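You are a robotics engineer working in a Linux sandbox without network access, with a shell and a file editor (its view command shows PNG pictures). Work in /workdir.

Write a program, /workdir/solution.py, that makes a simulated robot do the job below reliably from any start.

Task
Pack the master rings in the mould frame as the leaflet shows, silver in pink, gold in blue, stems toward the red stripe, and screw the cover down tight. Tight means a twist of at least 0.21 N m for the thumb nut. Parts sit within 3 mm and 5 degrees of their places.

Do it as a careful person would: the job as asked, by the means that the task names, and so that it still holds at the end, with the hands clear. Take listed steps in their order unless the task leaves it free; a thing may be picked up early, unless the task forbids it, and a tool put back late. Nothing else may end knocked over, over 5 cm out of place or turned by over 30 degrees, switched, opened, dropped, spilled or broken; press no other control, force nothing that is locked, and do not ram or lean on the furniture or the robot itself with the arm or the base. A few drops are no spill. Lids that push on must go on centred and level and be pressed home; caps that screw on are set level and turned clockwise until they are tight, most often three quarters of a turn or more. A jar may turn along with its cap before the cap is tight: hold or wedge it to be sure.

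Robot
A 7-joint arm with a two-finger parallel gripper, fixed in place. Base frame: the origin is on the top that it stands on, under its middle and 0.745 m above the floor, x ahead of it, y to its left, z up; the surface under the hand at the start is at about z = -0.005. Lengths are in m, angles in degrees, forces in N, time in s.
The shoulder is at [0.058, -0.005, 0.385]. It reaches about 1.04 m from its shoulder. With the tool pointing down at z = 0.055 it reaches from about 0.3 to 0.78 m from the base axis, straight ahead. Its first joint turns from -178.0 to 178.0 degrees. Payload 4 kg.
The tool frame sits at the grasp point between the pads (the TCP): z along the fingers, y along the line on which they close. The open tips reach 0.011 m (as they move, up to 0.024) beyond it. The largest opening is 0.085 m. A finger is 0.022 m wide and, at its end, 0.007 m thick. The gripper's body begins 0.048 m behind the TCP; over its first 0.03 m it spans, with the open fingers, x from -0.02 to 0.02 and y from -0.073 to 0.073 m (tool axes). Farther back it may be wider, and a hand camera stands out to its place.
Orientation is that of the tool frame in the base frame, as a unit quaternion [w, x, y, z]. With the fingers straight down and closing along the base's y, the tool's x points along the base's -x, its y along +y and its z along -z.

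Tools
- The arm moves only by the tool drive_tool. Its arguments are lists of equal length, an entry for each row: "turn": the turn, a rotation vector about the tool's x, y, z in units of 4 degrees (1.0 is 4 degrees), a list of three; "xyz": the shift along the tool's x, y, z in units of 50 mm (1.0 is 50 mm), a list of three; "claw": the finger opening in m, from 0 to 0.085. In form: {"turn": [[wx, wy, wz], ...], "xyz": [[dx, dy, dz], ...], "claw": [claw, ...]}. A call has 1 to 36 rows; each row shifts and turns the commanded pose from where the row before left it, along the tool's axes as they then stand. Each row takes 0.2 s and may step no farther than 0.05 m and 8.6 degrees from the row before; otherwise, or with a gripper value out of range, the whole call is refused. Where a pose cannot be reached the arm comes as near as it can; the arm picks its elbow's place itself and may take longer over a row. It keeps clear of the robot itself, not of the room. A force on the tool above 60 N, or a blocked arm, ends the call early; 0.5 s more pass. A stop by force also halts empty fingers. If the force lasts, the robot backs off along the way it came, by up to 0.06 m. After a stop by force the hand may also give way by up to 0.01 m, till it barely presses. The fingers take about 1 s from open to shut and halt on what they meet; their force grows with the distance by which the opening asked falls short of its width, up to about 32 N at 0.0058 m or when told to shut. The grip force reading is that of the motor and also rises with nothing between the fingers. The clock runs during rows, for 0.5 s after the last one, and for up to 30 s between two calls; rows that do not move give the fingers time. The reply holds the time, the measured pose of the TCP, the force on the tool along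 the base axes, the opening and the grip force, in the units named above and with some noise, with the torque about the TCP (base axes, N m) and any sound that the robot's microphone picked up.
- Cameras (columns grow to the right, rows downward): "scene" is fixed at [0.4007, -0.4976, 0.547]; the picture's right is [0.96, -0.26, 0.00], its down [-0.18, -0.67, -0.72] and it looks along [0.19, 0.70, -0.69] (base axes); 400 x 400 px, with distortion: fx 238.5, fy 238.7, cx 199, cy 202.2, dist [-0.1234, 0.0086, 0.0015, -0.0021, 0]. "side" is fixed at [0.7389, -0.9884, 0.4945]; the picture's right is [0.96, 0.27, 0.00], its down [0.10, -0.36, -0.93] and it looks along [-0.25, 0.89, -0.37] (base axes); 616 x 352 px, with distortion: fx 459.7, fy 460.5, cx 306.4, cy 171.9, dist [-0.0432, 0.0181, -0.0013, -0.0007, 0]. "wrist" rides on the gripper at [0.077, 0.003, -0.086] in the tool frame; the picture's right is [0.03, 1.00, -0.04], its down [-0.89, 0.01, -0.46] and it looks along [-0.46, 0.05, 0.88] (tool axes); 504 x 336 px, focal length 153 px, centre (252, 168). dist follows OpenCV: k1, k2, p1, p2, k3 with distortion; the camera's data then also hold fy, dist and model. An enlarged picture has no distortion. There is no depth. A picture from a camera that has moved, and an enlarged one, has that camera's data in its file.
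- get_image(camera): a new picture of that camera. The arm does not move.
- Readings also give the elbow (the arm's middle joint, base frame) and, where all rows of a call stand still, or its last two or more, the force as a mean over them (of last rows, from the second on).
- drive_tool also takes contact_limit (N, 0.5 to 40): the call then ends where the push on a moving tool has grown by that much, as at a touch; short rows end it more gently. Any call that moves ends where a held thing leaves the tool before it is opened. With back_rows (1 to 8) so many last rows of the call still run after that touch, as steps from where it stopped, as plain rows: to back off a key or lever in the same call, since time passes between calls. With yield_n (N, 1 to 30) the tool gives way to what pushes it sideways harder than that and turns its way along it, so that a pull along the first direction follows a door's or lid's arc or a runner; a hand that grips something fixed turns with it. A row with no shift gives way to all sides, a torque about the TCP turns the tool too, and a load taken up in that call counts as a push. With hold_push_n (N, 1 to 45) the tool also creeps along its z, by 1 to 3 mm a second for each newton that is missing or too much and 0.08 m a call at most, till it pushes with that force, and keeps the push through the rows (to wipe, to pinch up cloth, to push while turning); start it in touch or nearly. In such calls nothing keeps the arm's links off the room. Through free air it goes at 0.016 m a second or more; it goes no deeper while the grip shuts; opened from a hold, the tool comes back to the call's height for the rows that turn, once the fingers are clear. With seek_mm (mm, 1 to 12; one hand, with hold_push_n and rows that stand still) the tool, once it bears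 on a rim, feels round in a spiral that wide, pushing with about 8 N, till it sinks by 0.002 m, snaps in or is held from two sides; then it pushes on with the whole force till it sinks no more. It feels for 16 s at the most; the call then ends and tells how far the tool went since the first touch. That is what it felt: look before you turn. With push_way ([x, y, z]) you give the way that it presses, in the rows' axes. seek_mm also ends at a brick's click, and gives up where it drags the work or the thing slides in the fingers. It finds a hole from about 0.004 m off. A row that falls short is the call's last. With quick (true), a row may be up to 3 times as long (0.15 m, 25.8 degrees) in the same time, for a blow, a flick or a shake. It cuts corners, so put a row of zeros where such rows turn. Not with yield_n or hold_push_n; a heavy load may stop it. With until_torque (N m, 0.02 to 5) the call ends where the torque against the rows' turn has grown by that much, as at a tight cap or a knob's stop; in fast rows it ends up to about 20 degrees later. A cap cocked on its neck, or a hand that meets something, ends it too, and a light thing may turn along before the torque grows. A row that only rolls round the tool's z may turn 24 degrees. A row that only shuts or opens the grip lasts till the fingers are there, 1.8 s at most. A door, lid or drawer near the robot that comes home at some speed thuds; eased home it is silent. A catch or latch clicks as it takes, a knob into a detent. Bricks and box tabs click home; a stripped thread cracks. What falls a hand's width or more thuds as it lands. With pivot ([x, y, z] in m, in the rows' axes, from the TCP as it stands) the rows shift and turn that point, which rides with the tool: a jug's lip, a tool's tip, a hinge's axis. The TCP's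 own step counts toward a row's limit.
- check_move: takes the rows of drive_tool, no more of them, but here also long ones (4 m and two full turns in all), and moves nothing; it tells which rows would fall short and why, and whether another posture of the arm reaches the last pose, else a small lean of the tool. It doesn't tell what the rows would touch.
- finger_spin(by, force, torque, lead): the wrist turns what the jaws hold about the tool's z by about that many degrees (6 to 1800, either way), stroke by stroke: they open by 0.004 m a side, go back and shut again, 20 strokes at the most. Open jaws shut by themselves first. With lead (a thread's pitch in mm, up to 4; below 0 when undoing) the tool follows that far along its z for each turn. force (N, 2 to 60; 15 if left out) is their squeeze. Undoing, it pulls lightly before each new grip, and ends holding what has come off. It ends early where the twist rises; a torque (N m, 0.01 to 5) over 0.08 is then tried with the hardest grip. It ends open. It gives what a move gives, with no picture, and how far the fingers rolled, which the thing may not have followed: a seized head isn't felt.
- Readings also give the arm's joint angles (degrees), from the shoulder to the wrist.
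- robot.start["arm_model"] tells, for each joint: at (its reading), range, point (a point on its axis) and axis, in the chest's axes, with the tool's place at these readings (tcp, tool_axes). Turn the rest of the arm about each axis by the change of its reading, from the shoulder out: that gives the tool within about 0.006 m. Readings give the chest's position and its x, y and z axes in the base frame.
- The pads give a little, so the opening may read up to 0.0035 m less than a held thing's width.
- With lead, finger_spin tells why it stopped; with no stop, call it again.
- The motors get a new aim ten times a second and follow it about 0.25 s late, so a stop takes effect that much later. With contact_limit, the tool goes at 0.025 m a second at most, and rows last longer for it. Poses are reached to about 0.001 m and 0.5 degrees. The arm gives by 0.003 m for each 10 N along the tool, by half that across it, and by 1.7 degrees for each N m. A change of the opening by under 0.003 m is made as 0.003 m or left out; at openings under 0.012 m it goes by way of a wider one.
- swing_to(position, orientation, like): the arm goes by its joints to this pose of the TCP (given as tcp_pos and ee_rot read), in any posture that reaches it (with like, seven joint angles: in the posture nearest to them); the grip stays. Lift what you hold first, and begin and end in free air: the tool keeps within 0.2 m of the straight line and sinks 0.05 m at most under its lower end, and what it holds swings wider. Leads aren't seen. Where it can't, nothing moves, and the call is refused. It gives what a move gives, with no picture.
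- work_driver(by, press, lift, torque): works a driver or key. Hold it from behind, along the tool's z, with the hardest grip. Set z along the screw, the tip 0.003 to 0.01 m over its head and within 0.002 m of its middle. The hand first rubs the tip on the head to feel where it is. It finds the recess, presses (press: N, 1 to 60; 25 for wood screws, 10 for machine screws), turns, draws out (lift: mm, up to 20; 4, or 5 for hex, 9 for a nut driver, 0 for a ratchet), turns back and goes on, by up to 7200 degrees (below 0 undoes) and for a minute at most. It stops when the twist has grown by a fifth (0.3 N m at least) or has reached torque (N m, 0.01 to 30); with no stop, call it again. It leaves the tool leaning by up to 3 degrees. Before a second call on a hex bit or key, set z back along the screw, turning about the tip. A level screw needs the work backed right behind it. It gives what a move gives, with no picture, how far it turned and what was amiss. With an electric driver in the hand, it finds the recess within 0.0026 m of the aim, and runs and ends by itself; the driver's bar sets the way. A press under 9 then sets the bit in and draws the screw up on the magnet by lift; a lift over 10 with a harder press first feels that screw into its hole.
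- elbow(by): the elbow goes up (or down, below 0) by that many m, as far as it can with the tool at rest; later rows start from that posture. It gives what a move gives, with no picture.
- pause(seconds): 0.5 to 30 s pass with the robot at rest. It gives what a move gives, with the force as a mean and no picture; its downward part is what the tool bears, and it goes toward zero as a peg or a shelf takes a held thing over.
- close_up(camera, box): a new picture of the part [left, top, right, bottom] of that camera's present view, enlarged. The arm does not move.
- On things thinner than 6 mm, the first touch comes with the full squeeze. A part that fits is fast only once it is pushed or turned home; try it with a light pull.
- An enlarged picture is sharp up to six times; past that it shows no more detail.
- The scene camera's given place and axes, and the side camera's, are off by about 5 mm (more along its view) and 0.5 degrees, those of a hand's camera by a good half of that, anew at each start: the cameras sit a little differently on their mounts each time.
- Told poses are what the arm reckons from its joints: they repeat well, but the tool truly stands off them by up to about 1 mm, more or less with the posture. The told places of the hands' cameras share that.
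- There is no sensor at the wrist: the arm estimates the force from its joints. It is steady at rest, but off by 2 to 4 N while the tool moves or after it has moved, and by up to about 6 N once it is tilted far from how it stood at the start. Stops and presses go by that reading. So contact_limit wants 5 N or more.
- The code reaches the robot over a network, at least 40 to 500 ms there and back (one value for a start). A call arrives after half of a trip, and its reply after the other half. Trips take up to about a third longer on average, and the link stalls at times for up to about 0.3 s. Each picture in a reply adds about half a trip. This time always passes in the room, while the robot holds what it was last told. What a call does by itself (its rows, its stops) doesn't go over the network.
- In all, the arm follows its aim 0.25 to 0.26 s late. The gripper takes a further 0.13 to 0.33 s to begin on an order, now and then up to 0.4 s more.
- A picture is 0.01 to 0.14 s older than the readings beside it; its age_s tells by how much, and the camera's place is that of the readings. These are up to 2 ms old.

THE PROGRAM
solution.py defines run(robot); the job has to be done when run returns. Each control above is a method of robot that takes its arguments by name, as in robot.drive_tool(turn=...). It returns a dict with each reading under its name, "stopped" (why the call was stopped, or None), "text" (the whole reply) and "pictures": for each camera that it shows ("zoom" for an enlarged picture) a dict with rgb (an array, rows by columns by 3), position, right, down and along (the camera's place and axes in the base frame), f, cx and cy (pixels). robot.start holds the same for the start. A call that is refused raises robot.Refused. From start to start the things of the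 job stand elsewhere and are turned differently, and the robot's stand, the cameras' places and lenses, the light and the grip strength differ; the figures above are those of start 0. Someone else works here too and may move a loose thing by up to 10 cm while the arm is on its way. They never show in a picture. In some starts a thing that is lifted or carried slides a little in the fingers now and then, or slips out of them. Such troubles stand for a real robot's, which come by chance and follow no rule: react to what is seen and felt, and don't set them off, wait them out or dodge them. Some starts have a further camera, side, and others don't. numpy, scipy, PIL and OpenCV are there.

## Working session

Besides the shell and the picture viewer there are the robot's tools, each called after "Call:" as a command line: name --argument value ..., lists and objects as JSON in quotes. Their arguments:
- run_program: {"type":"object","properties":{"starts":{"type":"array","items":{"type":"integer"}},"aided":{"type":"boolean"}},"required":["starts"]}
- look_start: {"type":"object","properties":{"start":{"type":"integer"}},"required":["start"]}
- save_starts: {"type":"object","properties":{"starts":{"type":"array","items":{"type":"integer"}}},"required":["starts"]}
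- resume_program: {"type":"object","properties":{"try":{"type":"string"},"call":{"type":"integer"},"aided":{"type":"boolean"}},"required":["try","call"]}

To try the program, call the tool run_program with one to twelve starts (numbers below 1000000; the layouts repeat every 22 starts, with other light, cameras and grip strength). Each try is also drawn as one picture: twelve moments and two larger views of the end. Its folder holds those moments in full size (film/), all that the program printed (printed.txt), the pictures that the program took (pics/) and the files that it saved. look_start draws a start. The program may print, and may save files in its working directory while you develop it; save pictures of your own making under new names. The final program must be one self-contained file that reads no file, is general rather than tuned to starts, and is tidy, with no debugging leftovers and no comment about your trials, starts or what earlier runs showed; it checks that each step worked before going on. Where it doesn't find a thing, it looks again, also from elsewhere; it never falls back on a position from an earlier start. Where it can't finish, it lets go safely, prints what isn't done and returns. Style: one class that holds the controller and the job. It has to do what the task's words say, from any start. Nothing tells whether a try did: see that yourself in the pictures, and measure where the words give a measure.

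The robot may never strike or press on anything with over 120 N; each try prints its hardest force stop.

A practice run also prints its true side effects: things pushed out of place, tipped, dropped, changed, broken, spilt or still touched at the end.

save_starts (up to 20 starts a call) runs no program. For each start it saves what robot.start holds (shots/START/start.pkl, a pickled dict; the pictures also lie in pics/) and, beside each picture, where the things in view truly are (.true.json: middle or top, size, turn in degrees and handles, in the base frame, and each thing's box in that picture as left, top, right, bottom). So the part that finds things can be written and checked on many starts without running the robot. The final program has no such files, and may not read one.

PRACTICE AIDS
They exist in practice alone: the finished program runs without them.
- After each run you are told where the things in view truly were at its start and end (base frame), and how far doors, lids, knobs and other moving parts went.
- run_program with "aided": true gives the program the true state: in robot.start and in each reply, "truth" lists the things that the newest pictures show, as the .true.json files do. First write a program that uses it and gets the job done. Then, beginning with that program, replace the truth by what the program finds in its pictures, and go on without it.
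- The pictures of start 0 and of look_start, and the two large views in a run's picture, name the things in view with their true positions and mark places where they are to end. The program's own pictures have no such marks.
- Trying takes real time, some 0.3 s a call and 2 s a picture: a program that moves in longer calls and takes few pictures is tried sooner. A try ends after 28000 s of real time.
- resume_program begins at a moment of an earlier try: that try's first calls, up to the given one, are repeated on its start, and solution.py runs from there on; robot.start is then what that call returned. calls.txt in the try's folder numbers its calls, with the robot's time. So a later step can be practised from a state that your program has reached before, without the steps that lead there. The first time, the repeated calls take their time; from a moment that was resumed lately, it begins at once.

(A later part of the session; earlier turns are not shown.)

```bash
cd /workdir && cat src/40_paths.py src/50_survey.py
```

```text
    # --------------------------------------------------------------- paths

    @staticmethod
    def cheapest(options, extra, limit=np.inf):
        """Of (cost, option) pairs, the option whose cost and extra cost add up to the least."""
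        chosen = None
        for cost, option in sorted(options, key=lambda pair: pair[0]):
            if cost >= limit:
                break
            cost += extra(option)
            if cost < limit:
                limit, chosen = cost, option
        return chosen

    @staticmethod
    def shell(low, high, pitch):
        """Points all over the faces of a box."""
        ticks = [np.linspace(a, b, int(abs(b - a) / pitch) + 2) for a, b in zip(low, high)]
        points = np.stack(np.meshgrid(*ticks), axis=-1).reshape(-1, 3)
        return points[np.any((points == low) | (points == high), axis=1)]

    def skin(self, gap):
        """Points on the hand in the tool frame, and the margin that each needs."""
        key = round(gap, 3)
        if key not in self.skins:
            spans = self.hand_spans(key)
            ends = np.vstack([self.shell(*span, 6 * MM) for span in spans[:6]])
            body = np.vstack([self.shell(*span, 20 * MM) for span in spans[6:]])
            self.skins[key] = np.vstack([ends, body]), np.repeat([0, 4 * MM], [len(ends), len(body)])
        return self.skins[key]

    def load(self):
        """Points on the held part in the tool frame."""
        boxes = self.boxes(self.held.kind, self.grip) if self.held else []
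        return np.vstack([np.zeros((0, 3))] + [
            self.apply(inv(inverse), self.shell(-half, half, 12 * MM))
            for inverse, half in boxes])

    def distances(self, points, boxes):
        """How far each point is from the nearest box, as far as that is little."""
        least = np.full(len(points), np.inf)
        for inverse, half in boxes:
            beyond = np.abs(self.apply(inverse, points)) - half
            least = np.minimum(least, np.maximum(np.maximum(*beyond.T[:2]), beyond[:, 2]))
        return least

    def room(self, points):
        """How far each point is from the tall things in the room."""
        return ndimage.map_coordinates(self.field, ((points - CORNER) / CELL - 0.5).T, order=1,
                                       mode="nearest")

    def risk(self, tool, gap, boxes, load=(), margin=3 * MM):
        """A cost for coming near things: 0 when well clear, and 10 at a touch."""
        points, margins = self.skin(gap)
        points = self.apply(tool, np.vstack([points, *load]))
        margins = np.pad(margins, (0, len(points) - len(margins)))
        near = (np.minimum(self.distances(points, boxes), points[:, 2] - self.table) - margins).min()
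        far = self.room(points).min()
        return 10 * (np.clip(1 - near / margin, 0, 2) ** 2 + 2 * max(0, 1 - far / 0.05) ** 3)

    def strain(self, tool):
        """A cost for a posture near the arm's limits or near tall things."""
        joints = self.posture(tool)
        if joints is None:
            return np.inf
        span = norm(self.wrist(tool))
        forearm = np.linspace(*self.chain(joints)[1][[3, 5]], 12)
        return (max(0, span - 0.7, 0.28 - span) / 0.015 + max(0, abs(joints[6]) - 135) / 10
                + max(0, abs(joints[5]) - 100, -joints[1]) / 5
                + 10 * max(0, 2 - self.room(forearm).min() / 0.05) ** 2)

    def way_up(self, pose, height, boxes, load):
        """Waypoints from a pose to where the hand and its load are this high over the table."""
        lowest = self.apply(pose, np.vstack([self.skin(self.gap)[0], load]))[:, 2].min()
        options = []
        for distance, heading in [(0, 0), *itertools.product((0.04, 0.08, 0.12), range(0, 360, 30))]:
            aside = self.shift(*self.turn(Z, heading)[:3, 0] * distance) @ pose
            top = self.above(aside, max(0, self.table + height - lowest))
            wrist = self.wrist(top)
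            reach = np.sqrt(max(0.09, (FARTHEST - 2 * MM) ** 2 - wrist[2] ** 2))
            top[:2, 3] -= wrist[:2] * max(0, 1 - reach / norm(wrist[:2]))
            options.append((100 * distance, (aside, top)))

        def danger(way):
            if any(self.posture(stop) is None for stop in way if not np.allclose(stop, pose)):
                return np.inf
            return sum(self.risk(tool, self.gap, boxes, [load], 8 * MM)
                       for tool in self.between(pose, way[0], 0.02) + self.between(*way, 0.02))

        return self.cheapest(options, danger)

    def travel(self, goal):
        """Goes to a pose in free air by the lowest way that is clear."""
        boxes, load = self.scenery(), self.load()

        def danger(tools):
            return max(self.risk(tool, self.gap, boxes, [load], 8 * MM) for tool in tools)

        allowed = danger([self.tool, goal]) + 0.2
        distance, angle = self.difference(self.tool, goal)
        straight = self.between(self.tool, goal, 0.015)
        if (distance < 0.25 and angle < 12 and danger(straight) < allowed
                and all(np.isfinite(self.strain(tool)) for tool in straight)):
            return self.arrive(goal, self.move(goal))
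        routes = []
        for height in np.arange(0.075, 0.45, 0.04):
            out, back = (self.way_up(pose, height, boxes, load) for pose in (self.tool, goal))
            if out is None or back is None:
                continue
            start, end = self.posture(out[1]), self.posture(back[1])
            if end is None:
                continue
            start = self.joints if start is None else start
            arms = [self.chain(joints) for joints in np.linspace(start, end, 50)]
            forearms = np.vstack([np.linspace(*points[[3, 5]], 12) for _, points, _ in arms])
            cost = danger([arm[0] for arm in arms]) + max(0, 0.1 - self.room(forearms).min()) * 100
            routes.append((cost, out, end, back))
            if cost < 0.05:
                break
        if not routes or min(route[0] for route in routes) > allowed + 2:
            raise self.Trouble("there is no clear way")
        _, out, end, back = min(routes, key=lambda route: route[0])
        return self.arrive(goal, self.follow(self.between(self.tool, out[0]) + self.between(*out))
                           or self.swing(end)
                           or self.follow(self.between(self.tool, back[0]) + self.between(back[0], goal)))

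    def arrive(self, goal, stopped):
        distance, angle = self.difference(self.tool, goal)
        if stopped or distance > 8 * MM or angle > 3:
            raise self.Trouble(f"the hand did not arrive ({stopped or 'it fell short'})")

    # -------------------------------------------------------------- survey

    def rise(self):
        """Takes the hand straight up and in, over whatever may stand on the table."""
        up = self.above(self.tool, max(0, 0.44 - self.tool[2, 3]))
        wrist = self.wrist(up) * (1, 1, 0)
        near = self.shift(*wrist * (0.37 / norm(wrist) - 1)) @ up
        self.follow(self.between(self.tool, up) + self.between(up, near))
        self.lookout(self.bearing(wrist), 0.42, 0.56, 0, 0)

    def lookout(self, heading, radius, height, tilt, roll):
        """Takes the camera to a point of an arc high above the table."""
        pose = (self.shift(*self.polar(heading, radius, height)) @ self.attitude(heading, tilt, roll)
                @ self.shift(*-self.mount[:3, 3]))
        self.arrive(pose, self.swing(self.posture(pose)))

    def polar(self, heading, radius, height):
        return SHOULDER * (1, 1, 0) + self.apply(self.turn(Z, heading), (radius, 0, height))

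    def sweep(self, headings, tilt, distance, roll=0):
        """Looks from the arc over a band of the table. Returns wide and enlarged views."""
        wide, close = [], []
        for index, heading in enumerate(headings):
            self.lookout(heading, *((0.48, 0.56), (0.45, 0.53))[index % 2], tilt, roll)
            wide.append(self.look())
            for toward in (heading, 1.45 * heading) if abs(heading) > 45 else (heading,):
                close.append(self.look(self.around(self.polar(toward, distance, 0), 0.22)))
        return wide, close

    def surface_points(self, views, tilt):
        """For each view, the points in space on which its neighbours agree."""
        lens, (width, height) = views[0], views[0].size
        pixels = np.dstack(np.meshgrid(np.arange(width), np.arange(height))).reshape(-1, 2)
        rays = np.column_stack([(pixels - lens.centre) / lens.f, np.ones(len(pixels))])
        free = self.visible(lens, self.apply(self.eye(lens), 0.2 * rays), self.blockers(lens))
        free = ndimage.binary_erosion(free.reshape(height, width), iterations=5)
        matrix = np.array([[lens.f, 0, lens.centre[0]], [0, lens.f, lens.centre[1]], [0, 0, 1]])
        greys = [view.tone.mean(axis=2) for view in views]
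        details = [(grey - cv2.GaussianBlur(grey, (0, 0), 3)) * free for grey in greys]
        nearness = np.arange(0.9, 4.5, 0.035)
        for index, (view, detail) in enumerate(zip(views, details)):
            eye = self.eye(view)
            normal = self.attitude(self.bearing(eye[:3, 3] - SHOULDER), tilt, 0)[:3, 2] @ eye[:3, :3]
            power = cv2.blur(detail ** 2, (7, 7)) + np.float32(0.6 * view.noise) ** 2
            scores = np.zeros((len(nearness), height, width), np.float32)
            for other in sorted(range(len(views)), key=lambda other: abs(other - index))[1:5]:
                step = inv(self.eye(views[other])) @ eye
                for score, near in zip(scores, nearness):
                    mapping = step[:3, :3] + np.outer(step[:3, 3], normal) * near
                    seen = cv2.warpPerspective(
                        details[other], matrix @ mapping @ inv(matrix), (width, height),
                        flags=cv2.INTER_LINEAR | cv2.WARP_INVERSE_MAP)
                    score += np.maximum(0, 2 * cv2.blur(seen * detail, (7, 7))
                                        / (power + cv2.blur(seen ** 2, (7, 7)))) ** 2
            best, top = scores.argmax(axis=0), scores.max(axis=0)
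            for level, score in enumerate(scores):
                score[np.abs(best - level) < 7] = 0
            slope = np.hypot(*np.gradient(greys[index]))
            sure = ((top > 1.4) & (scores.max(axis=0) < 0.7 * top)
                    & (slope > 0.6 * ndimage.maximum_filter(slope, 11))
                    & (slope > view.noise)).ravel()
            depths = 1 / (nearness[best.ravel()[sure]] * (rays[sure] @ normal))
            yield self.apply(eye, rays[sure] * depths[:, None])

    def relief(self, sweeps):
        """The height of what the sweeps show over each cell of the grid, or -1 for nothing."""
        votes, hit = np.zeros(CELLS, int), np.zeros(CELLS, bool)
        bounds = np.column_stack([CORNER, CORNER + CELL * np.array(CELLS)])
        for points in itertools.chain(*(self.surface_points(*sweep) for sweep in sweeps)):
            counts = np.histogramdd(points, CELLS, bounds)[0]
            hit |= counts > 0
            votes += ndimage.uniform_filter(counts, 3) * 27 > 2.5
        levels = CORNER[2] + CELL * (np.arange(CELLS[2]) + 0.5)
        return np.where(hit & (votes > 1), levels, -1.0).max(axis=2)

    @staticmethod
    def grid():
        """The middles of the cells of the room's plan."""
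        return CORNER[:2] + CELL * (np.moveaxis(np.indices(CELLS[:2]), 0, -1) + 0.5)

    def footprint(self, boxes):
        """How far each cell of the room's plan lies outside the boxes, seen from above."""
        least = np.full(CELLS[:2], np.inf)
        for inverse, half in boxes:
            level = np.full(CELLS[:2], inv(inverse)[2, 3])
            beyond = np.abs(self.apply(inverse, np.dstack([self.grid(), level]))) - half
            least = np.minimum(least, norm(np.maximum(beyond, 0), axis=2))
        return least

    def map_room(self, height):
        """Works out the distance to all that is over this high and is not the job's own."""
        stand, *_ = boxes = self.scenery()
        own = (self.footprint(boxes) < 0.025) & (self.heights < self.table + 0.075)
        self.heights[own | (self.footprint([stand]) < 0.05)] = -1
        seen = self.heights > -1
        outline = cv2.convexHull(np.argwhere(seen.T).astype(np.int32))
        inside = ndimage.maximum_filter(cv2.fillConvexPoly(seen.astype(np.uint8), outline, 1), 3)
        nearest = tuple(ndimage.distance_transform_edt(~seen, return_indices=True)[1])
        # A bare wall shows no depth: expect one behind the outermost raised things.
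        wall = ((inside == 0) & (ndimage.maximum_filter(self.heights, 7)[nearest] > 0.03)
                & (norm(self.grid() - SHOULDER[:2], axis=2) > 0.57))
        tall = np.where(self.heights > self.table + height, self.heights, -1)
        tall = np.where(wall, 1.0, ndimage.grey_closing(tall, 3))
        levels = CORNER[2] + CELL * np.arange(CELLS[2])
        self.field = ndimage.distance_transform_edt(tall[..., None] < levels, CELL)

    def survey(self, roll):
        """Looks over the whole table. Returns the wide views by sweeps, and enlarged views."""
        self.rise()
        near, near_close = self.sweep(np.linspace(68, -65, 10), 0, 0.33, roll)
        far, far_close = self.sweep(np.linspace(-65, 68, 14), 36, 0.73, roll)
        return [(near, 0), (far, 36)], near_close + far_close

    def level(self, kind):
        """The height at which the top of a waiting part is expected."""
        return self.table + RAISED.get(kind, SIZE[kind][2]) * self.unit

    def candidates(self, kind, views, height):
        """The poses at which views seem to show a kind of part, the likeliest first."""
        hits = []
        for view in views:
            middle = np.linalg.solve(self.homography(view, (0, 0), height, 1), [*view.size / 2, 1])
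            hits += self.detect(view, kind, np.r_[middle[:2] / middle[2], height], 0.3, most=4)
        groups = []
        for score, pose in sorted(hits, key=lambda hit: -hit[0]):
            if score < 0.5 or self.room(pose[None, :3, 3])[0] < 0.008:
                continue
            for scores, first in groups:
                if self.difference(first, pose)[0] < 0.015 + 0.2 * self.extent(kind):
                    scores.append(score)
                    break
            else:
                groups.append(([score], pose))
        groups.sort(key=lambda group: -np.dot((group[0] + [0.4, 0.4])[:3], (2, 1, 1)))
        return [pose for _, pose in groups if norm(pose[:2, 3] - SHOULDER[:2]) < 1.0]
```

```bash
cd /workdir && cat src/60_finding.py
```

```text
    # ------------------------------------------------------------- finding

    def vantage(self, part, attitudes=None, unlike=(), distance=0.2, spread=0.42):
        """A tool pose from which a part is seen well, and differently than from other poses."""
        target, boxes, load = part.pose[:3, 3], self.scenery(), self.load()
        if attitudes is None:
            attitudes = [self.attitude(self.bearing(target - SHOULDER), tilt, roll)
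                         for tilt in (-15, 0, 15, 30, 45, 60) for roll in range(-135, 136, 45)]
        others = [target - (tool @ self.mount)[:3, 3] for tool in unlike]
        rays = itertools.product((0.1, -0.2, -0.45), (0, 0.45, -0.45), (1,))
        options = []
        for attitude, ray, times in itertools.product(attitudes, rays, (1, 1.3, 1.7, 2.2)):
            sight, tool = attitude[:3, :3] @ ray / norm(ray), attitude.copy()
            tool[:3, 3] = target - sight * distance * times - attitude[:3, :3] @ self.mount[:3, 3]
            apart = [norm(sight - other / norm(other)) for other in others]
            options.append((2 * times + 8 * (1 + sight[2]) + self.difference(self.tool, tool)[1] / 150
                            + 20 * max(0, spread - min(apart, default=spread)), tool))

        def drawbacks(tool):
            strain = self.strain(tool)
            if np.isinf(strain):
                return strain
            view = self.foresee(tool)
            eye = self.eye(view)[:3, 3]
            model = np.vstack(self.edges(part.kind, self.apply(inv(part.pose), eye)))
            seen = self.visible(view, self.apply(part.pose, model[:, :3] * self.unit),
                                self.blockers(view, part))
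            screened = self.room(np.linspace(eye, target, 30)[:-3]).min() < 0.015
            low = max(0, self.table + 0.1 - tool[2, 3])
            return (strain + 8 * (1 - seen.mean()) + 5 * screened + 500 * low
                    + 3 * self.risk(tool, self.gap, boxes, [load], 20 * MM))

        tool = self.cheapest(options, drawbacks, 30)
        if tool is None:
            raise self.Trouble(f"the {part.kind} cannot be looked at")
        return tool

    def sight(self, part, radius):
        """Looks for a part within radius of its pose. Returns a view and a pose, or None."""
        centre, kind = part.pose[:3, 3], part.kind
        view = self.look(self.around(centre, radius + self.extent(kind)))
        freedom = (3, 3, 1, 0, 0, 0 if kind in ROUND else 3)
        near = self.fit([(view, part.pose)], kind, freedom, part, (6, 4, 3, 2))
        hits = [(self.likeness(view, kind, near, part) + 0.03, near)]
        if hits[0][0] < 0.9:
            hits += self.detect(view, kind, centre, radius, part, most=5)
        for score, pose in sorted(hits, key=lambda hit: -hit[0]):
            colour = self.rubber_colour(view, pose) if kind in ("bed", "pad") else part.colour
            if score > 0.6 and part.colour in (None, colour) and not self.taken(part, view, pose):
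                part.colour = colour
                if kind not in KEYED and pose[:3, 0] @ part.pose[:3, 0] < 0:
                    pose = pose @ self.turn(Z, 180)
                return view, pose
        return None

    def off_sight(self, view, pose, part):
        """How far a part is from the line of sight to a pose."""
        eye = self.eye(view)[:3, 3]
        ray = (pose[:3, 3] - eye) / norm(pose[:3, 3] - eye)
        return norm(np.cross(part.pose[:3, 3] - eye, ray))

    def taken(self, part, view, pose):
        """Whether what a view shows at a pose is a known twin of the part."""
        return any(other is not part and self.off_sight(view, pose, other) < 0.012
                   for other in self.every(part.kind))

    def relocate(self, part, pose):
        """Notes a part's new pose; what sits on the base goes along with it."""
        if part is self.base:
            for other in self.parts:
                if other.seat is not None and other is not part:
                    other.pose = pose @ inv(part.pose) @ other.pose
        part.pose = pose

    def measure(self, part, sightings, tilt=0):
        """Works out a part's pose from several sightings. Tells whether they agree."""
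        freedom = (9, 9, 9, tilt, tilt, 0 if part.kind in ROUND else 9)
        self.relocate(part, self.fit(sightings, part.kind, freedom, part, reaches=()))
        return all(self.off_sight(*sighting, part) < 1.5 * MM for sighting in sightings)

    def inspect(self, part, radius):
        """Looks at a part from two sides and measures it. Tells whether it is there."""
        sightings, tools = [], []
        while len(sightings) < 2 and len(tools) < 2 + len(sightings):
            tools.append(self.vantage(part, None, tools, max(0.2, 2 * (radius + self.extent(part.kind)))))
            self.travel(tools[-1])
            sighting = self.sight(part, radius)
            if sighting:
                sightings.append(sighting)
                self.relocate(part, sighting[1])
                radius = 0.02
        if len(sightings) < 2 or not self.measure(part, sightings):
            return False
        if part.kind == "ring":
            part.warmth = np.mean([self.tint(view, "ring", part.pose) @ (1, -1) for view, _ in sightings])
        bottom = part.pose[2, 3] - SIZE[part.kind][2] * self.unit - self.table
        return part is self.base or -3 * MM < bottom < 0.06

    @staticmethod
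    def new_part(kind, pose):
        return SimpleNamespace(kind=kind, pose=pose, colour=None, seat=None, warmth=0.0)

    def find_base(self, views):
        """Finds the base, and measures the parts' scale and the camera's mounting on it."""
        for pose in self.candidates("base", views, self.level("base"))[:3]:
            base, sightings = self.new_part("base", pose), []
            heading = self.bearing(pose[:3, 3] - SHOULDER)
            for roll, distance in ((0, 0.42), (-120, 0.24), (-120, 0.18), (-40, 0.18), (-40, 0.3),
                                   (40, 0.18), (40, 0.18), (120, 0.18), (120, 0.24)):
                attitudes = [self.attitude(heading, tilt, roll) for tilt in (0, 10)]
                lately = [self.tool_in(view) for view, _ in sightings[-3:]]
                self.travel(self.vantage(base, attitudes, lately, distance, 0.8))
                view = self.look(self.around(base.pose[:3, 3], 0.125 if sightings else 0.2))
                hits = [hit for rise in (-0.035, 0, 0.035) for hit in self.detect(
                    view, "base", base.pose[:3, 3] + Z * rise * distance, 0.12)]
                score, seeming = max(hits, key=lambda hit: hit[0], default=(0, None))
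                if score > 0.6:
                    if norm((seeming - base.pose)[:2, 3]) > 0.025:
                        sightings = []
                    sightings.append((view, seeming))
                    base.pose = self.above(seeming, pose[2, 3] - seeming[2, 3])
            if len(sightings) > 5 and self.calibrate(base, sightings):
                base.seat, self.base = np.eye(4), base
                self.parts.append(base)
                return True
            self.unit, self.correction = MM, np.eye(4)
        return False

    def calibrate(self, base, sightings):
        def agreed():
            return np.median([self.likeness(view, "base", base.pose) for view, _ in sightings]) > 0.6

        base.pose = self.fit(sightings, "base", (20, 20, 20, 0, 0, 9), calibrate=True)
        if not agreed():
            return False
        sightings = [(view, base.pose) for view, _ in sightings]
        felt = self.above(base.pose, self.probe(base.pose, 12 * MM))
        base.pose = self.fit(sightings, "base", (9, 9, 0, 0, 0, 9), pose=felt, calibrate=True)
        self.table = base.pose[2, 3] - SIZE["base"][2] * self.unit
        return agreed()

    def probe(self, pose, margin, force=6):
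        """Presses the shut fingers on a face, and returns how far above pose they met it."""
        gap, boxes = self.claw, self.scenery()[:len(STAND)]
        tools = [self.above(pose @ self.turn(Z, yaw) @ DOWN, self.tip(0)) for yaw in (0, 90, 180, 270)]
        tool = self.cheapest([(self.difference(self.tool, tool)[1] / 200, tool) for tool in tools],
                             lambda tool: self.strain(tool) + self.risk(tool, 0, boxes))
        if tool is None:
            raise self.Trouble("the base is out of reach")
        self.travel(self.above(tool, 0.06))
        self.set_claw(0)
        self.feel(self.above(tool, margin), 5 * MM, 12)
        self.feel(self.above(tool, -margin), 1 * MM, force)
        self.rest()
        height = self.tool[2, 3] - tool[2, 3]
        self.move(self.above(tool, 0.06))
        self.set_claw(gap)
        return height

    def gather(self, kind, poses, count, radius=0.03):
        """Inspects poses until there are count parts of a kind. Tells whether there are."""
        for pose in poses:
            if len(self.every(kind)) == count:
                break
            part = self.new_part(kind, pose)
            if kind not in ROUND and any(self.lies_on(part, other) for other in self.parts):
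                continue
            try:
                if self.inspect(part, radius):
                    self.parts.append(part)
            except self.Trouble:
                continue
        return len(self.every(kind)) == count

    def lies_on(self, part, other, margin=0.0):
        """Whether a part's middle is within the outline of another."""
        offset = np.abs(self.apply(inv(other.pose), part.pose[:3, 3]))[:2]
        return part is not other and np.all(offset < np.multiply(SIZE[other.kind][:2], self.unit / 2) + margin)

    def every(self, kind):
        return [part for part in self.parts if part.kind == kind]

    def take_stock(self):
        """Finds the base and all the parts, looking again from elsewhere for any that lack."""
        wanted = {"frame": 1, "cover": 1, "nut": 2, "bed": 2, "pad": 2, "ring": 2, "block": 1}
        for roll in (0, 25, -25):
            sweeps, views = self.survey(roll)
            if self.base is None:
                self.heights = self.relief(sweeps)
                self.map_room(0.08)
                if not self.find_base(views):
                    continue
                self.heights = self.relief(sweeps)
            for kind, count in wanted.items():
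                if len(self.every(kind)) < count:
                    poses = self.candidates(kind, views, self.level(kind))[:count + 3]
                    self.gather(kind, poses, count)
            for block in self.every("block"):
                middle = self.shift(*block.pose[:2, 3], self.level("pin"))
                self.gather("pin", [middle] * 3, 2, self.extent("block"))
            lacking = [kind for kind, count in {**wanted, "pin": 2}.items()
                       if len(self.every(kind)) < count]
            if not lacking:
                break
        else:
            raise self.Trouble("not found: " + ", ".join(lacking if self.base else ["base"]))
        silver, gold = sorted(self.every("ring"), key=lambda ring: ring.warmth)
        silver.colour, gold.colour = "silver", "gold"
        for part in self.every("ring") + self.every("pad"):
            x, y, height = np.divide(SIZE[part.kind], (2, 2, 1)) * self.unit
            self.rests.append(self.box(part.pose, (-x, -y, self.table - part.pose[2, 3]), (x, y, -height)))
        self.map_room(0.03)
```

```bash
cd /workdir && cat src/70_handling.py src/80_job.py src/99_run.py; cat build.sh dev/dbg.py dev/t_full.py
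```

```text
    # ------------------------------------------------------------ handling

    def hold(self, kind, yaw, tilt, depth, offset=0.0, skew=0.0):
        """A way to hold a part: the tool's pose on it, and the width between the fingers.

        offset moves the fingers along the part; by skew the part turns as they close.
        """
        width = self.unit * {"frame": 2 * WINDOW_X - WINDOW[0],
                             "cover": KNOB}.get(kind, SIZE[kind][int(yaw % 180 == 0)])
        pose, tip = self.attitude(yaw, tilt, 0), self.tip(width)
        face = self.apply(pose, self.shell((-0.011, 0, tip - 0.038), (0.011, 0, tip), MM))
        top = face[:, 2].min() + depth * MM
        pose[:3, 3] = *-face[face[:, 2] < top, :2].mean(axis=0), -top
        pose = self.shift(0, offset * self.unit, KNOB_HEIGHT * self.unit * (kind == "cover")) @ pose
        spare = (8 if kind == "ring" else 12) * MM + 0.03 * np.sin(np.radians(abs(skew)))
        return SimpleNamespace(pose=self.turn(Z, skew) @ pose, grip=inv(pose), width=width,
                               opening=min(OPEN, width + spare), depth=depth * MM)

    def turns(self, kind, pose):
        """The poses in which a part looks the same."""
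        step = 15 if kind in ROUND else 360 if kind in KEYED else 180
        return [pose @ self.turn(Z, yaw) for yaw in range(0, 360, step)]

    def effort(self, tool, gap, boxes, rise):
        """A cost for working at a pose and coming down to it from a height."""
        cost = self.strain(tool)
        if np.isfinite(cost):
            cost = max(cost, self.strain(self.above(tool, rise))) + self.risk(tool, gap, boxes)
        return cost

    def best_turn(self, kind, goal, grip, width, boxes):
        """Of the poses that a part may take at its goal, the easiest and its cost."""
        def effort(pose):
            tool = pose @ inv(grip)
            outward = self.wrist(tool) @ tool[:3, 0] / norm(self.wrist(tool))
            return (1 - outward) / 2, lambda: self.effort(tool, width + 6 * MM, boxes, 0.06)

        poses = self.turns(kind, goal)
        pose = self.cheapest([(effort(pose)[0], pose) for pose in poses],
                             lambda pose: effort(pose)[1]())
        return (None, np.inf) if pose is None else (pose, effort(pose)[1]())

    def choose_hold(self, part, goal=None):
        """The best hold for taking a part and putting it at a goal, or else anywhere."""
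        kind, handling, options = part.kind, HANDLING[part.kind], []
        styles = [(0, yaw, 0, 0) for yaw in handling.yaws]
        if kind in RUBBER:
            skews = (0, 8, -8, 15, -15) if goal is None else (0,)
            styles = [(abs(offset) / 20, yaw, offset, skew) for yaw, offset, skew
                      in itertools.product(handling.yaws, (0, 8, -8, 15, -15), skews)]
            if goal is None:
                styles += [(5, yaw, 0, skew) for yaw in (0, 180) for skew in skews]
        for (cost, yaw, offset, skew), tilt in itertools.product(styles, range(-40, 66, 5)):
            if goal is None or abs(tilt) <= handling.tilt:
                depth = handling.depth + min(abs(tilt) / 20, 1.5)
                if kind in RUBBER and goal is None:
                    depth = 9.0
                cost += max(tilt / 10, -tilt / 6) + abs(skew) / 4
                options.append((cost, (kind, yaw, tilt, depth, offset, skew)))
        here, there = self.scenery(), self.scenery([part])

        def effort(style):
            hold = self.hold(*style)
            cost = self.effort(part.pose @ hold.pose, hold.opening, here, 0.04)
            if goal is not None and cost < 20:
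                cost += self.best_turn(kind, goal, hold.grip, hold.width, there)[1]
            return cost

        style = self.cheapest(options, effort, 12 if kind in RUBBER and goal is not None else 30)
        return style and self.hold(*style)

    def close_in(self, part, hover):
        """Comes to a tool pose given in a part's frame, measuring the part on the way.

        Tells whether the part was where it was expected.
        """
        sightings, expected = [], part.pose
        for far in (True, False):
            tool = part.pose @ hover
            if far:
                tool = self.vantage(part, [tool], [tool], 0.13 + self.extent(part.kind))
            self.travel(tool)
            sighting = self.sight(part, 0.015)
            if sighting is None:
                return False
            sightings.append(sighting)
            self.relocate(part, sighting[1])
        agreed = self.measure(part, sightings)
        freedom = (1, 1, 0, 0, 0, 0 if part.kind in ROUND else 0.2)
        self.relocate(part, self.fit(sightings[1:], part.kind, freedom, part, pose=part.pose))
        distance, angle = self.difference(expected, part.pose)
        return agreed and distance < 8 * MM and angle < 6

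    def find_again(self, part):
        """Looks for a part that is not where it was, first nearby and then everywhere."""
        known = part.pose
        for radius in (0.02, 0.13):
            if self.inspect(part, radius):
                return
            self.relocate(part, known)
        for roll in (0, 25):
            _, views = self.survey(roll)
            for pose in self.candidates(part.kind, views, known[2, 3])[:5]:
                self.relocate(part, pose)
                if self.inspect(part, 0.03):
                    return
            self.relocate(part, known)
        raise self.Lost(f"the {part.kind} cannot be found")

    def pick(self, part, hold):
        """Takes a part and lifts it clear. Tells whether it is in the hand."""
        self.set_claw(hold.opening)
        if not self.close_in(part, self.above(hold.pose, hold.depth + 0.022)):
            return False
        tool = part.pose @ hold.pose
        self.settle(self.above(tool, hold.depth + 2 * MM), 0.35 * MM)
        self.feel(tool, 3 * MM)
        if self.difference(self.tool, tool)[0] < 1.5 * MM:
            self.grip = hold.grip.copy()
            self.set_claw(hold.width - 2.5 * MM if part.kind in RUBBER else 0)
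            self.grip[::2, 3] = (inv(self.tool) @ part.pose)[::2, 3]
            if -4 * MM < self.gap - hold.width < 4 * MM:
                self.held = part
                for x in {"frame": (-50, -25, 0, 25, 50), "bed": (0,)}.get(part.kind, ()):
                    self.vacated.append(self.apply(part.pose, X * x * self.unit)[:2])
                self.move(self.above(tool, 0.035), 8 * MM)
                return True
            self.set_claw(hold.opening)
        self.move(self.above(tool, 0.04), 10 * MM)
        return False

    def check_grip(self):
        """Measures how the held part sits in the fingers."""
        part, kind = self.held, self.held.kind
        points = self.apply(self.tool, self.load())
        view = self.look(np.vstack([points + 8 * MM, points - 8 * MM]))
        tool = self.tool_in(view)
        pinch = tool @ self.shift(0, 0, self.tip(self.gap) - HANDLING[kind].depth * MM / 2)
        freedom = (1, 0.5, 0.5, 0.3, 1, 0 if kind in ROUND else 1)
        pose = self.fit([(view, tool @ self.grip)], kind, freedom, part, (6, 4, 3, 2), pivot=pinch)
        likeness = self.likeness(view, kind, pose, part)
        self.debug("grip", kind, inv(tool) @ pose @ inv(self.grip), self.grip[:3, 3], self.support(view, kind, pose, part))
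        if likeness > 0.6:
            self.grip = inv(tool) @ pose

    def release(self):
        """Lets the held part go where it is, and lifts the fingers clear."""
        part, self.held = self.held, None
        part.pose = self.tool @ self.grip
        self.set_claw(self.gap + 4.5 * MM)
        self.move(self.above(self.tool, 0.035), 8 * MM)

    def place(self, host, seat):
        """Puts the held part into its seat, which is given in the base's frame."""
        part, kind, handling = self.held, self.held.kind, HANDLING[self.held.kind]
        entry, release = handling.entry * self.unit, handling.release * self.unit
        for _ in range(5):
            goal = self.above(host.pose @ inv(host.seat) @ seat, release)
            goal, _ = self.best_turn(kind, goal, self.grip, self.gap, self.scenery())
            local = inv(host.pose) @ self.above(goal, -release)
            self.check_grip()
            if not self.close_in(host, self.above(local, entry + 0.015) @ inv(self.grip)):
                self.find_again(self.base)
                continue
            self.check_grip()
            for nudge in NUDGES:
                tool = host.pose @ local @ self.shift(*nudge) @ inv(self.grip)
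                self.settle(self.above(tool, entry + 1.5 * MM))
                self.feel(self.above(tool, -2 * MM), 2 * MM)
                self.debug("lowered", kind, inv(tool) @ self.tool, None, nudge)
                if self.tool[2, 3] - tool[2, 3] < release:
                    self.release()
                    part.pose, part.seat = host.pose @ local, host.seat @ local
                    return
                self.move(self.above(tool, entry + 6 * MM), 5 * MM)
        raise self.Trouble(f"the {kind} does not go in")

    def clearing(self):
        """A pose for the held part where a larger one lay, and where it is easy to take."""
        kind, boxes, options = self.held.kind, self.scenery(), []
        upright, load = self.hold(kind, 90, 0, HANDLING[kind].depth), self.load()
        for spot, yaw in itertools.product(self.vacated, range(0, 360, 15)):
            pose = self.shift(*spot, self.table + SIZE[kind][2] * self.unit) @ self.turn(Z, yaw)
            points = self.apply(pose @ inv(self.grip), load)
            space = min(self.distances(points, boxes).min(), self.room(points).min())
            options.append((self.difference(self.tool @ self.grip, pose)[1] / 180
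                            + 30 * max(0, 1 - space / 0.025) ** 2, pose))

        def effort(pose):
            tool = self.above(pose, 3 * MM) @ inv(self.grip)
            return self.effort(tool, self.gap + 6 * MM, boxes, 0.05) + min(
                self.effort(pose @ turn @ upright.pose, upright.opening, boxes, 0.05)
                for turn in (np.eye(4), self.turn(Z, 180)))

        pose = self.cheapest(options, effort, 30)
        if pose is None:
            raise self.Trouble("there is no free spot on the table")
        return pose

    def set_aside(self):
        """Puts the held part down on the table."""
        part, pose = self.held, self.clearing()
        tool = pose @ inv(self.grip)
        self.travel(self.above(tool, 0.04))
        lowest = self.apply(tool, self.skin(self.gap)[0])[:, 2].min()
        self.feel(self.above(tool, max(0.5 * MM, self.table + MM - lowest)), 3 * MM)
        self.release()
        part.pose = pose

    def stroke_plan(self, nut):
        """The tool poses of the longest clear stroke on a nut, in the nut's frame."""
        boxes, best = self.scenery([nut]), []
        heading = self.bearing(nut.pose[:3, 3] - SHOULDER) - self.bearing(nut.pose[:3, 0])
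        for tilt in (0, -8, 8, -15, 15):
            run = []
            for yaw in range(130, -131, -10):
                hold = self.hold("nut", heading + yaw, tilt, HANDLING["nut"].depth)
                tool = nut.pose @ hold.pose
                clear = self.effort(tool, hold.opening, boxes, 0.04) < 2.5
                run = run + [hold] if clear else []
                best = max(best, run, key=len)
            if len(best) > 6:
                break
        if len(best) < 4:
            raise self.Trouble("there is no room to turn the nut")
        return best

    def tighten(self, nut):
        holds = self.stroke_plan(nut)
        first = holds[0]
        self.set_claw(first.opening)
        while not self.close_in(nut, self.above(first.pose, 0.03)):
            self.find_again(self.base)
        self.settle(self.above(nut.pose @ first.pose, first.depth + 2 * MM))
        self.feel(nut.pose @ first.pose, 3 * MM)
        for _ in range(14):
            centre = self.tool @ inv(first.pose)
            poses = [self.above(centre @ hold.pose, -index * PITCH * self.unit / 36)
                     for index, hold in enumerate(holds)]
            self.set_claw(0)
            rows = [pose for pair in zip(poses, poses[1:]) for pose in self.between(*pair)]
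            stopped = self.follow(rows, until_torque=0.3)
            self.debug("stroke", self.reply["text"] if stopped else "", None, None, None)
            if stopped:
                self.rest()
            self.set_claw(first.width + 8 * MM)
            if stopped:
                break
            nut.pose = self.above(nut.pose, poses[-1][2, 3] - poses[0][2, 3])
            poses = [self.tool] + [nut.pose @ hold.pose for hold in holds[-2::-1]]
            self.follow([pose for pair in zip(poses, poses[1:]) for pose in self.between(*pair)])
        self.move(self.above(self.tool, 0.035), 8 * MM)

    # ------------------------------------------------------------- the job

    def fetch(self, part, goal):
        """Gets a part into the hand in a way that suits its goal."""
        for _ in range(6):
            for other in self.every("nut"):
                if (other.seat is None and self.lies_on(other, part, 8 * MM)
                        and other.pose[2, 3] > part.pose[2, 3] + 8 * MM):
                    self.fetch(other, None)
                    self.set_aside()
            hold = self.choose_hold(part, goal)
            direct = hold is not None
            hold = hold or self.choose_hold(part)
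            if hold is None:
                raise self.Trouble(f"the {part.kind} cannot be reached")
            if not self.pick(part, hold):
                self.find_again(part)
            elif direct:
                return
            else:
                self.set_aside()
        raise self.Trouble(f"the {part.kind} cannot be taken")

    def install(self, kind, colour, host, seat):
        part = next(part for part in self.every(kind) if part.seat is None and part.colour == colour)
        seat = self.shift(*np.multiply(seat, self.unit))
        self.fetch(part, self.above(self.base.pose @ seat, HANDLING[kind].release * self.unit))
        self.place(host, seat)
        goal = part.pose
        if kind in ("bed", "pad"):
            self.debug("probe", kind, None, None, self.probe(part.pose @ self.shift(0, -4 * MM, 0), 12 * MM))
        ok = self.inspect(part, 0.01)
        self.debug("seated", kind, inv(goal) @ part.pose, None, ok)
        if not ok:
            part.pose = goal
        return part

    def assemble(self):
        self.take_stock()
        base = self.base
        for y in (PIN_Y, -PIN_Y):
            self.install("pin", None, base, (0, y, SIZE["pin"][2] - HOLE_DEPTH))
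        frame = self.install("frame", None, base, (0, 0, 18.4))
        sides = (("pink", "silver", -WINDOW_X), ("blue", "gold", WINDOW_X))
        beds = [self.install("bed", rubber, frame, (x, 0, 11.5)) for rubber, _, x in sides]
        for bed, (_, metal, x) in zip(beds, sides):
            self.install("ring", metal, bed, (x, RECESS_Y, 11.5))
        for rubber, _, x in sides:
            self.install("pad", rubber, frame, (x, 0, 18.1))
        self.install("cover", None, base, (0, 0, 23.0))
        for x in (STUD_X, -STUD_X):
            self.tighten(self.install("nut", None, base, (x, 0, STUD_HEIGHT + 5.5)))


def run(robot):
    Job(robot).run()
#!/bin/bash
# usage: build.sh [dev tail]
cd /workdir
cat src/[0-8]*.py > solution.py
if [ -n "$1" ]; then cat dev/dbg.py "$1" >> solution.py; else cat src/99_run.py >> solution.py; fi
python3 -m py_compile solution.py

import pickle, time, traceback
np.set_printoptions(suppress=True, precision=2, linewidth=200)
LOG = open('log.txt', 'w')
def log(*a):
    print(*a, file=LOG, flush=True)
class Spy:
    def __init__(s, robot):
        s.r = robot; s.start = robot.start; s.Refused = robot.Refused; s.shots = []; s.states = {}; s.n = 0; s.job = None; s.truth = robot.start.get('truth')
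    def __getattr__(s, name):
        def call(**kw):
            s.states[s.n] = s.state(); s.n += 1
            who = '/'.join(f.name for f in traceback.extract_stack()[:-1] if f.name in vars(Job) and f.name not in ('run', 'follow', 'move'))
            try: r = getattr(s.r, name)(**kw)
            except s.Refused as e:
                s.n -= 1; log(f'#{s.n} {name} REFUSED {who}', e, kw.get('like') and np.round(kw['like'])); raise
            if r.get('truth'): s.truth = r['truth']
            if 'tcp_pos' in r:
                opts = {k: v for k, v in kw.items() if k not in ('turn', 'xyz', 'claw', 'position', 'orientation', 'like')}
                log(f"#{s.n} t{r['time']} {who}", len(kw.get('xyz', ())), opts or '', np.array(r['tcp_pos']) * 1e3, 'q', np.round(r['joint angles']).astype(int), 'F', r['ft_force'], 'M', r['moment'], 'gap', round(r['finger_gap'] * 1e3, 1), r['finger_force'], (r['stopped'] or '')[:70], *[l for l in r['text'].splitlines() if 'sound' in l or 'heard' in l])
            elif r.get('pictures'):
                pic = next(iter(r['pictures'].values()))
                log(f'#{s.n} shot {len(s.shots)} {who}')
                j = s.job
                s.shots.append(dict(tag='wide' if name == 'get_image' else 'zoom', who=who, T=j.tool.copy(), q=j.joints, gap=j.gap, pic=pic, truth=r.get('truth') or [],
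                    state=s.state(), n=s.n))
            return r
        return call
    def state(s):
        return pickle.dumps({k: v for k, v in vars(s.job).items() if k not in ('robot', 'reply', 'lens', 'heights', 'field', 'spectra', 'skins', 'arm', 'outskirts')})
    def dump(s):
        pickle.dump(dict(start=s.start, heights=s.job.heights, states=s.states), open('states.pkl', 'wb'))
        if s.shots:
            s.shots[0]['start'] = s.start; s.shots[0]['heights'] = s.job.heights
            pickle.dump(s.shots, open('shots.pkl', 'wb'))
def debug(self, what, kind, T, at, extra):
    d = '' if T is None else f"{(T[:3,3] if at is None else self.apply(T, at) - at) * 1e3} {self.rotation_vector(T)}"
    log('DBG', what, kind, d, extra)
Job.debug = debug
def fmt(j, p): return f"{p[:3,3]*1e3} {j.bearing(p[:3,0]):.1f}"
def wrapper(name, after):
    f = getattr(Job, name)
    def g(self, *a, **k):
        t = time.process_time(); r = f(self, *a, **k); log('DBG', name, after(self, r, *a, **k), f'cpu {time.process_time() - t:.1f}'); return r
    setattr(Job, name, g)
wrapper('sight', lambda j, r, part, radius: f"{part.kind} {part.colour} r{radius} " + (f"{fmt(j, r[1])} {j.support(r[0], part.kind, r[1], part)}" if r else 'NONE'))
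wrapper('measure', lambda j, r, part, s, tilt=0: f"{part.kind} {fmt(j, part.pose)} like {r:.2f}")
wrapper('calibrate', lambda j, r, b, s: f"{r} unit {j.unit*1e3:.4f} table {j.table*1e3:.2f} corr {j.correction[:3,3]*1e3} {j.rotation_vector(j.correction)} {fmt(j, b.pose)}")
wrapper('probe', lambda j, r, *a, **k: f"{r*1e3:.2f}")
wrapper('choose_hold', lambda j, r, part, goal=None: f"{part.kind} " + (f"yaw {j.bearing(r.pose[:3,0]):.0f} tilt {np.degrees(np.arcsin(r.pose[2,0])):.0f}" if r else 'NONE'))
def _trouble(self, *a):
    Exception.__init__(self, *a); log('DBG TROUBLE', *a, '/'.join(f.name for f in traceback.extract_stack()[:-1] if f.name in vars(Job)))
Job.Trouble.__init__ = _trouble
wrapper('close_in', lambda j, r, part, hover: f"{part.kind} {r} {fmt(j, part.pose)}")
def resumed(robot, blob):
    import zlib, base64
    d = pickle.loads(zlib.decompress(base64.b64decode(blob)))
    spy = Spy(robot); spy.start = d['start']; spy.n = d['n']; j = spy.job = Job(spy)
    vars(j).update(pickle.loads(d['state'])); j.heights = d['heights']; j.map_room(0.03)
    if 'tcp_pos' in robot.start: j.note(robot.start)
    else: j.rest()
    return spy, j
def guarded(spy, j, body):
    t0 = time.time()
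    try: body(j)
    except Exception as e:
        log(traceback.format_exc()); print('FAILED', repr(e))
    finally:
        spy.dump(); print('real', round(time.time() - t0), 'cpu', round(time.process_time()))
def run(robot):
    spy = Spy(robot); j = spy.job = Job(spy)
    guarded(spy, j, Job.assemble)
```

View /workdir/start0/pics/000_scene.png

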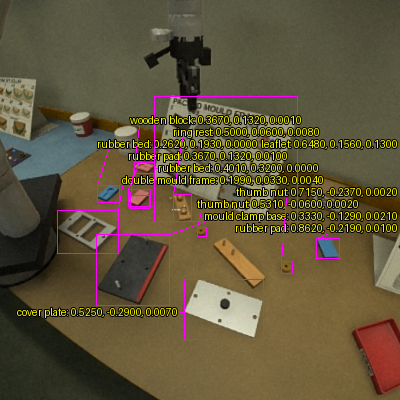

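```bash
cd /workdir && ls runs | tail -30; ls runs/019_start22; cat runs/019_start22/printed.txt; cat tools/ed.py tools/dg.sh tools/resume.py tools/show.py tools/plan.py tools/planall.sh; df -h . | tail -1
```

```text
002_start0
004_start0
005_start0
009_start22
009_start37
010_start22
010_start25
010_start26
010_start37
010_start38
010_start39
011_start39
012_start39
013_start25
013_start26
013_start33
013_start37
013_start38
014_start23
015_start23
015_start27
015_start29
016_start23
017_start0
018_start0
019_start22
019_start27
019_start29
020_start22
calls.txt
film
film.png
log.txt
pics
printed.txt
shots.pkl
solution.py
states.pkl
real 1826 cpu 129
def sub(f,a,b):
    f='/workdir/'+f; s=open(f).read(); assert s.count(a)==1,(f,a,s.count(a)); open(f,'w').write(s.replace(a,b))
def method(f,name,text):
    """replace a whole method"""
    import re
    f='/workdir/'+f; s=open(f).read()
    m=re.search(r'(    @\w+\n)?    def '+name+r'\(.*?(?=\n    @|\n    def |\n    # ---|\Z)',s,re.S); assert m,name
    open(f,'w').write(s[:m.start()]+text.strip('\n')+'\n'+s[m.end():] if text else s[:m.start()-1]+s[m.end():])
#!/bin/bash
# dg.sh run 'pattern' [from-pattern]
sed -n "/${3:-.}/,\$p" /workdir/runs/$1/log.txt | grep -E "$2" | sed -E 's/ cpu 0\..//; s/^DBG //; s/assemble\///; s/install\///; s/ +/ /g; s/\[ /[/g; s/ \]/]/g' | cut -c1-${W:-170}
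# usage: resume.py try call body.py   (body.py defines body(j))
import sys,pickle,zlib,base64,os,subprocess,re,numpy as np
t,n,body=sys.argv[1],int(sys.argv[2]),sys.argv[3]; d='/workdir/runs/'+t
if os.path.exists(d+'/states.pkl'):
    P=pickle.load(open(d+'/states.pkl','rb')); start,H,state=P['start'],P['heights'],P['states'][n]
else:
    S=pickle.load(open(d+'/shots.pkl','rb')); start,H=S[0]['start'],S[0]['heights']
    k=max(int(m[2]) for m in re.finditer(r'#(\d+) shot (\d+)',open(d+'/log.txt').read()) if int(m[1])<=n); state=S[k]['state']
start=dict(start); w=dict(start['pictures']['wrist']); w['rgb']=np.zeros_like(w['rgb']); start['pictures']={'wrist':w}
blob=base64.b64encode(zlib.compress(pickle.dumps(dict(start=start,heights=H,state=state,n=n)))).decode()
open('/workdir/tmp/tail.py','w').write(open(body).read()+f"\nBLOB = '{blob}'\ndef run(robot):\n    guarded(*resumed(robot, BLOB), body)\n")
subprocess.run(['/workdir/build.sh','tmp/tail.py'])
# show.py cols scale run:shot[:kind] ...   overlays the job's belief for held part / given kind
import sys; sys.path.insert(0,'/workdir/tools')
from off import *
C={}; ims=[]; lab=[]
for a in sys.argv[3:]:
    a=a.split(':')
    if a[0]: run=a[0]
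    if run not in C: C={run:pickle.load(open(glob.glob(f'/workdir/runs/{run}')[0]+'/shots.pkl','rb'))}
    S=C[run]; j,v=restore(S,int(a[1])); sc=float(sys.argv[2]); im=cv2.resize(v.rgb.astype(np.uint8),None,fx=sc,fy=sc,interpolation=cv2.INTER_CUBIC if sc>1 else cv2.INTER_AREA)
    for kind in a[2:]:
        if kind=='held': overlay(j,v,j.held.kind,j.tool_in(v)@j.grip,im,j.held,sc)
        for p in j.every(kind):
            if p is not j.held: overlay(j,v,kind,p.pose,im,p,sc)
    ims.append(im); lab.append(run[-2:]+':'+a[1])
grid(ims,int(sys.argv[1]),'/workdir/tmp/a.png',1,lab)
import sys; sys.path.insert(0,'/workdir/tools')
from off import *
S0=pickle.load(open('/workdir/runs/015_start23/shots.pkl','rb'))[:1]
Job.debug=lambda *a: None
def world(n):
    T=pickle.load(open(f'/workdir/data/truth{n}.pkl','rb')); j=blank(S0)
    b=next(t for t in T if t['name']==NAME['base']); j.unit=b['size'][0]/184; j.table=b['centre'][2]-b['size'][2]/2
    kinds={v:k for k,v in NAME.items()}; H=np.full(CELLS[:2],-1.0); G=j.grid()
    H[np.linalg.norm(G,axis=2)>1.15]=0
    for t in T:
        k=kinds.get(t['name']); top=t['centre'][2]+t['size'][2]/2
        if k:
            top-={'base':STUD_HEIGHT,'cover':KNOB_HEIGHT}.get(k,0)*j.unit
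            j.parts.append(j.new_part(k,j.shift(*txy(t),top)@j.turn(Z,t['yaw'])))
        else:
            h=np.array(t['size'])/2; B=j.box(j.shift(*t['centre'])@j.turn(Z,t['yaw']),-h,h); m=j.footprint([B])<=0.002; H[m]=top
            if t['name']=='leaflet': H[m]=np.minimum(top,(j.apply(B[0],np.c_[G[m],H[m]])[:,1]+h[1])*2.2)
    j.base=j.every('base')[0]; j.base.seat=np.eye(4); j.heights=H
    for part in j.every("ring") + j.every("pad"):
        x, y, height = np.divide(SIZE[part.kind], (2, 2, 1)) * j.unit
        j.rests.append(j.box(part.pose, (-x, -y, j.table - part.pose[2, 3]), (x, y, -height)))
    j.map_room(0.03); return j,T
SEATS=[('pin',(0,PIN_Y,31.2)),('pin',(0,-PIN_Y,31.2)),('frame',(0,0,18.4)),('bed',(-WINDOW_X,0,11.5)),('bed',(WINDOW_X,0,11.5)),('ring',(-WINDOW_X,RECESS_Y,11.5)),('ring',(WINDOW_X,RECESS_Y,11.5)),('pad',(-WINDOW_X,0,18.1)),('pad',(WINDOW_X,0,18.1)),('cover',(0,0,23)),('nut',(STUD_X,0,46.5)),('nut',(-STUD_X,0,46.5))]
def desc(j,h): return f"t{np.degrees(np.arcsin(h.pose[2,0])):.0f}"
if __name__=='__main__':
  for n in map(int,sys.argv[1:]):
    j,T=world(n); out=[]
    for kind,seat in SEATS:
        ps=[p for p in j.every(kind) if p.seat is None]
        if not ps: out.append(kind+':absent'); continue
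        p=ps[0]; seat=j.shift(*np.multiply(seat,j.unit)); goal=j.above(j.base.pose@seat,HANDLING[kind].release*j.unit)
        h=j.choose_hold(p,goal); r=np.linalg.norm(p.pose[:2,3]-SHOULDER[:2]); rel=j.wrap(2*(j.bearing(p.pose[:3,1])-j.bearing(p.pose[:3,3]-SHOULDER)))/2
        if h:
            a=j.effort(p.pose@h.pose,h.opening,j.scenery(),.04); b=j.best_turn(kind,goal,h.grip,h.width,j.scenery([p]))[1]
            if a>4 or b>6 or abs(h.pose[2,0])>.3: out.append(f"{kind}(r{r:.2f},{rel:.0f}):{desc(j,h)} {a:.0f}/{b:.0f}")
        else:
            h=j.choose_hold(p); out.append(f"{kind}(r{r:.2f},{rel:.0f}):"+(f"RELAY {desc(j,h)} {j.effort(p.pose@h.pose,h.opening,j.scenery(),.04):.0f}" if h else 'NONE'))
            if h:
                j.held,j.grip,j.tool,j.gap=p,h.grip,p.pose@h.pose,h.width
                try: p.pose=j.clearing(); j.held=None; h=j.choose_hold(p,goal); out.append(f"-> r{np.linalg.norm(p.pose[:2,3]-SHOULDER[:2]):.2f} {h and desc(j,h)}")
                except j.Trouble as e: out.append(str(e)); j.held=None
        for x in {"frame": (-50, -25, 0, 25, 50), "bed": (0,)}.get(p.kind, ()): j.vacated.append(j.apply(p.pose, X * x * j.unit)[:2])
        p.pose,p.seat=j.base.pose@seat,seat
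    print(n%22,'; '.join(out),flush=True)
cd /workdir; (python3 tools/plan.py 22 23 24 25 26 27 28 29 30 31 > tmp/p1.txt 2>&1 & python3 tools/plan.py 32 33 34 35 36 37 38 39 40 41 > tmp/p2.txt 2>&1; wait); cat tmp/p1.txt tmp/p2.txt
/dev/vda        252G  3.4G   78G   5% /
```

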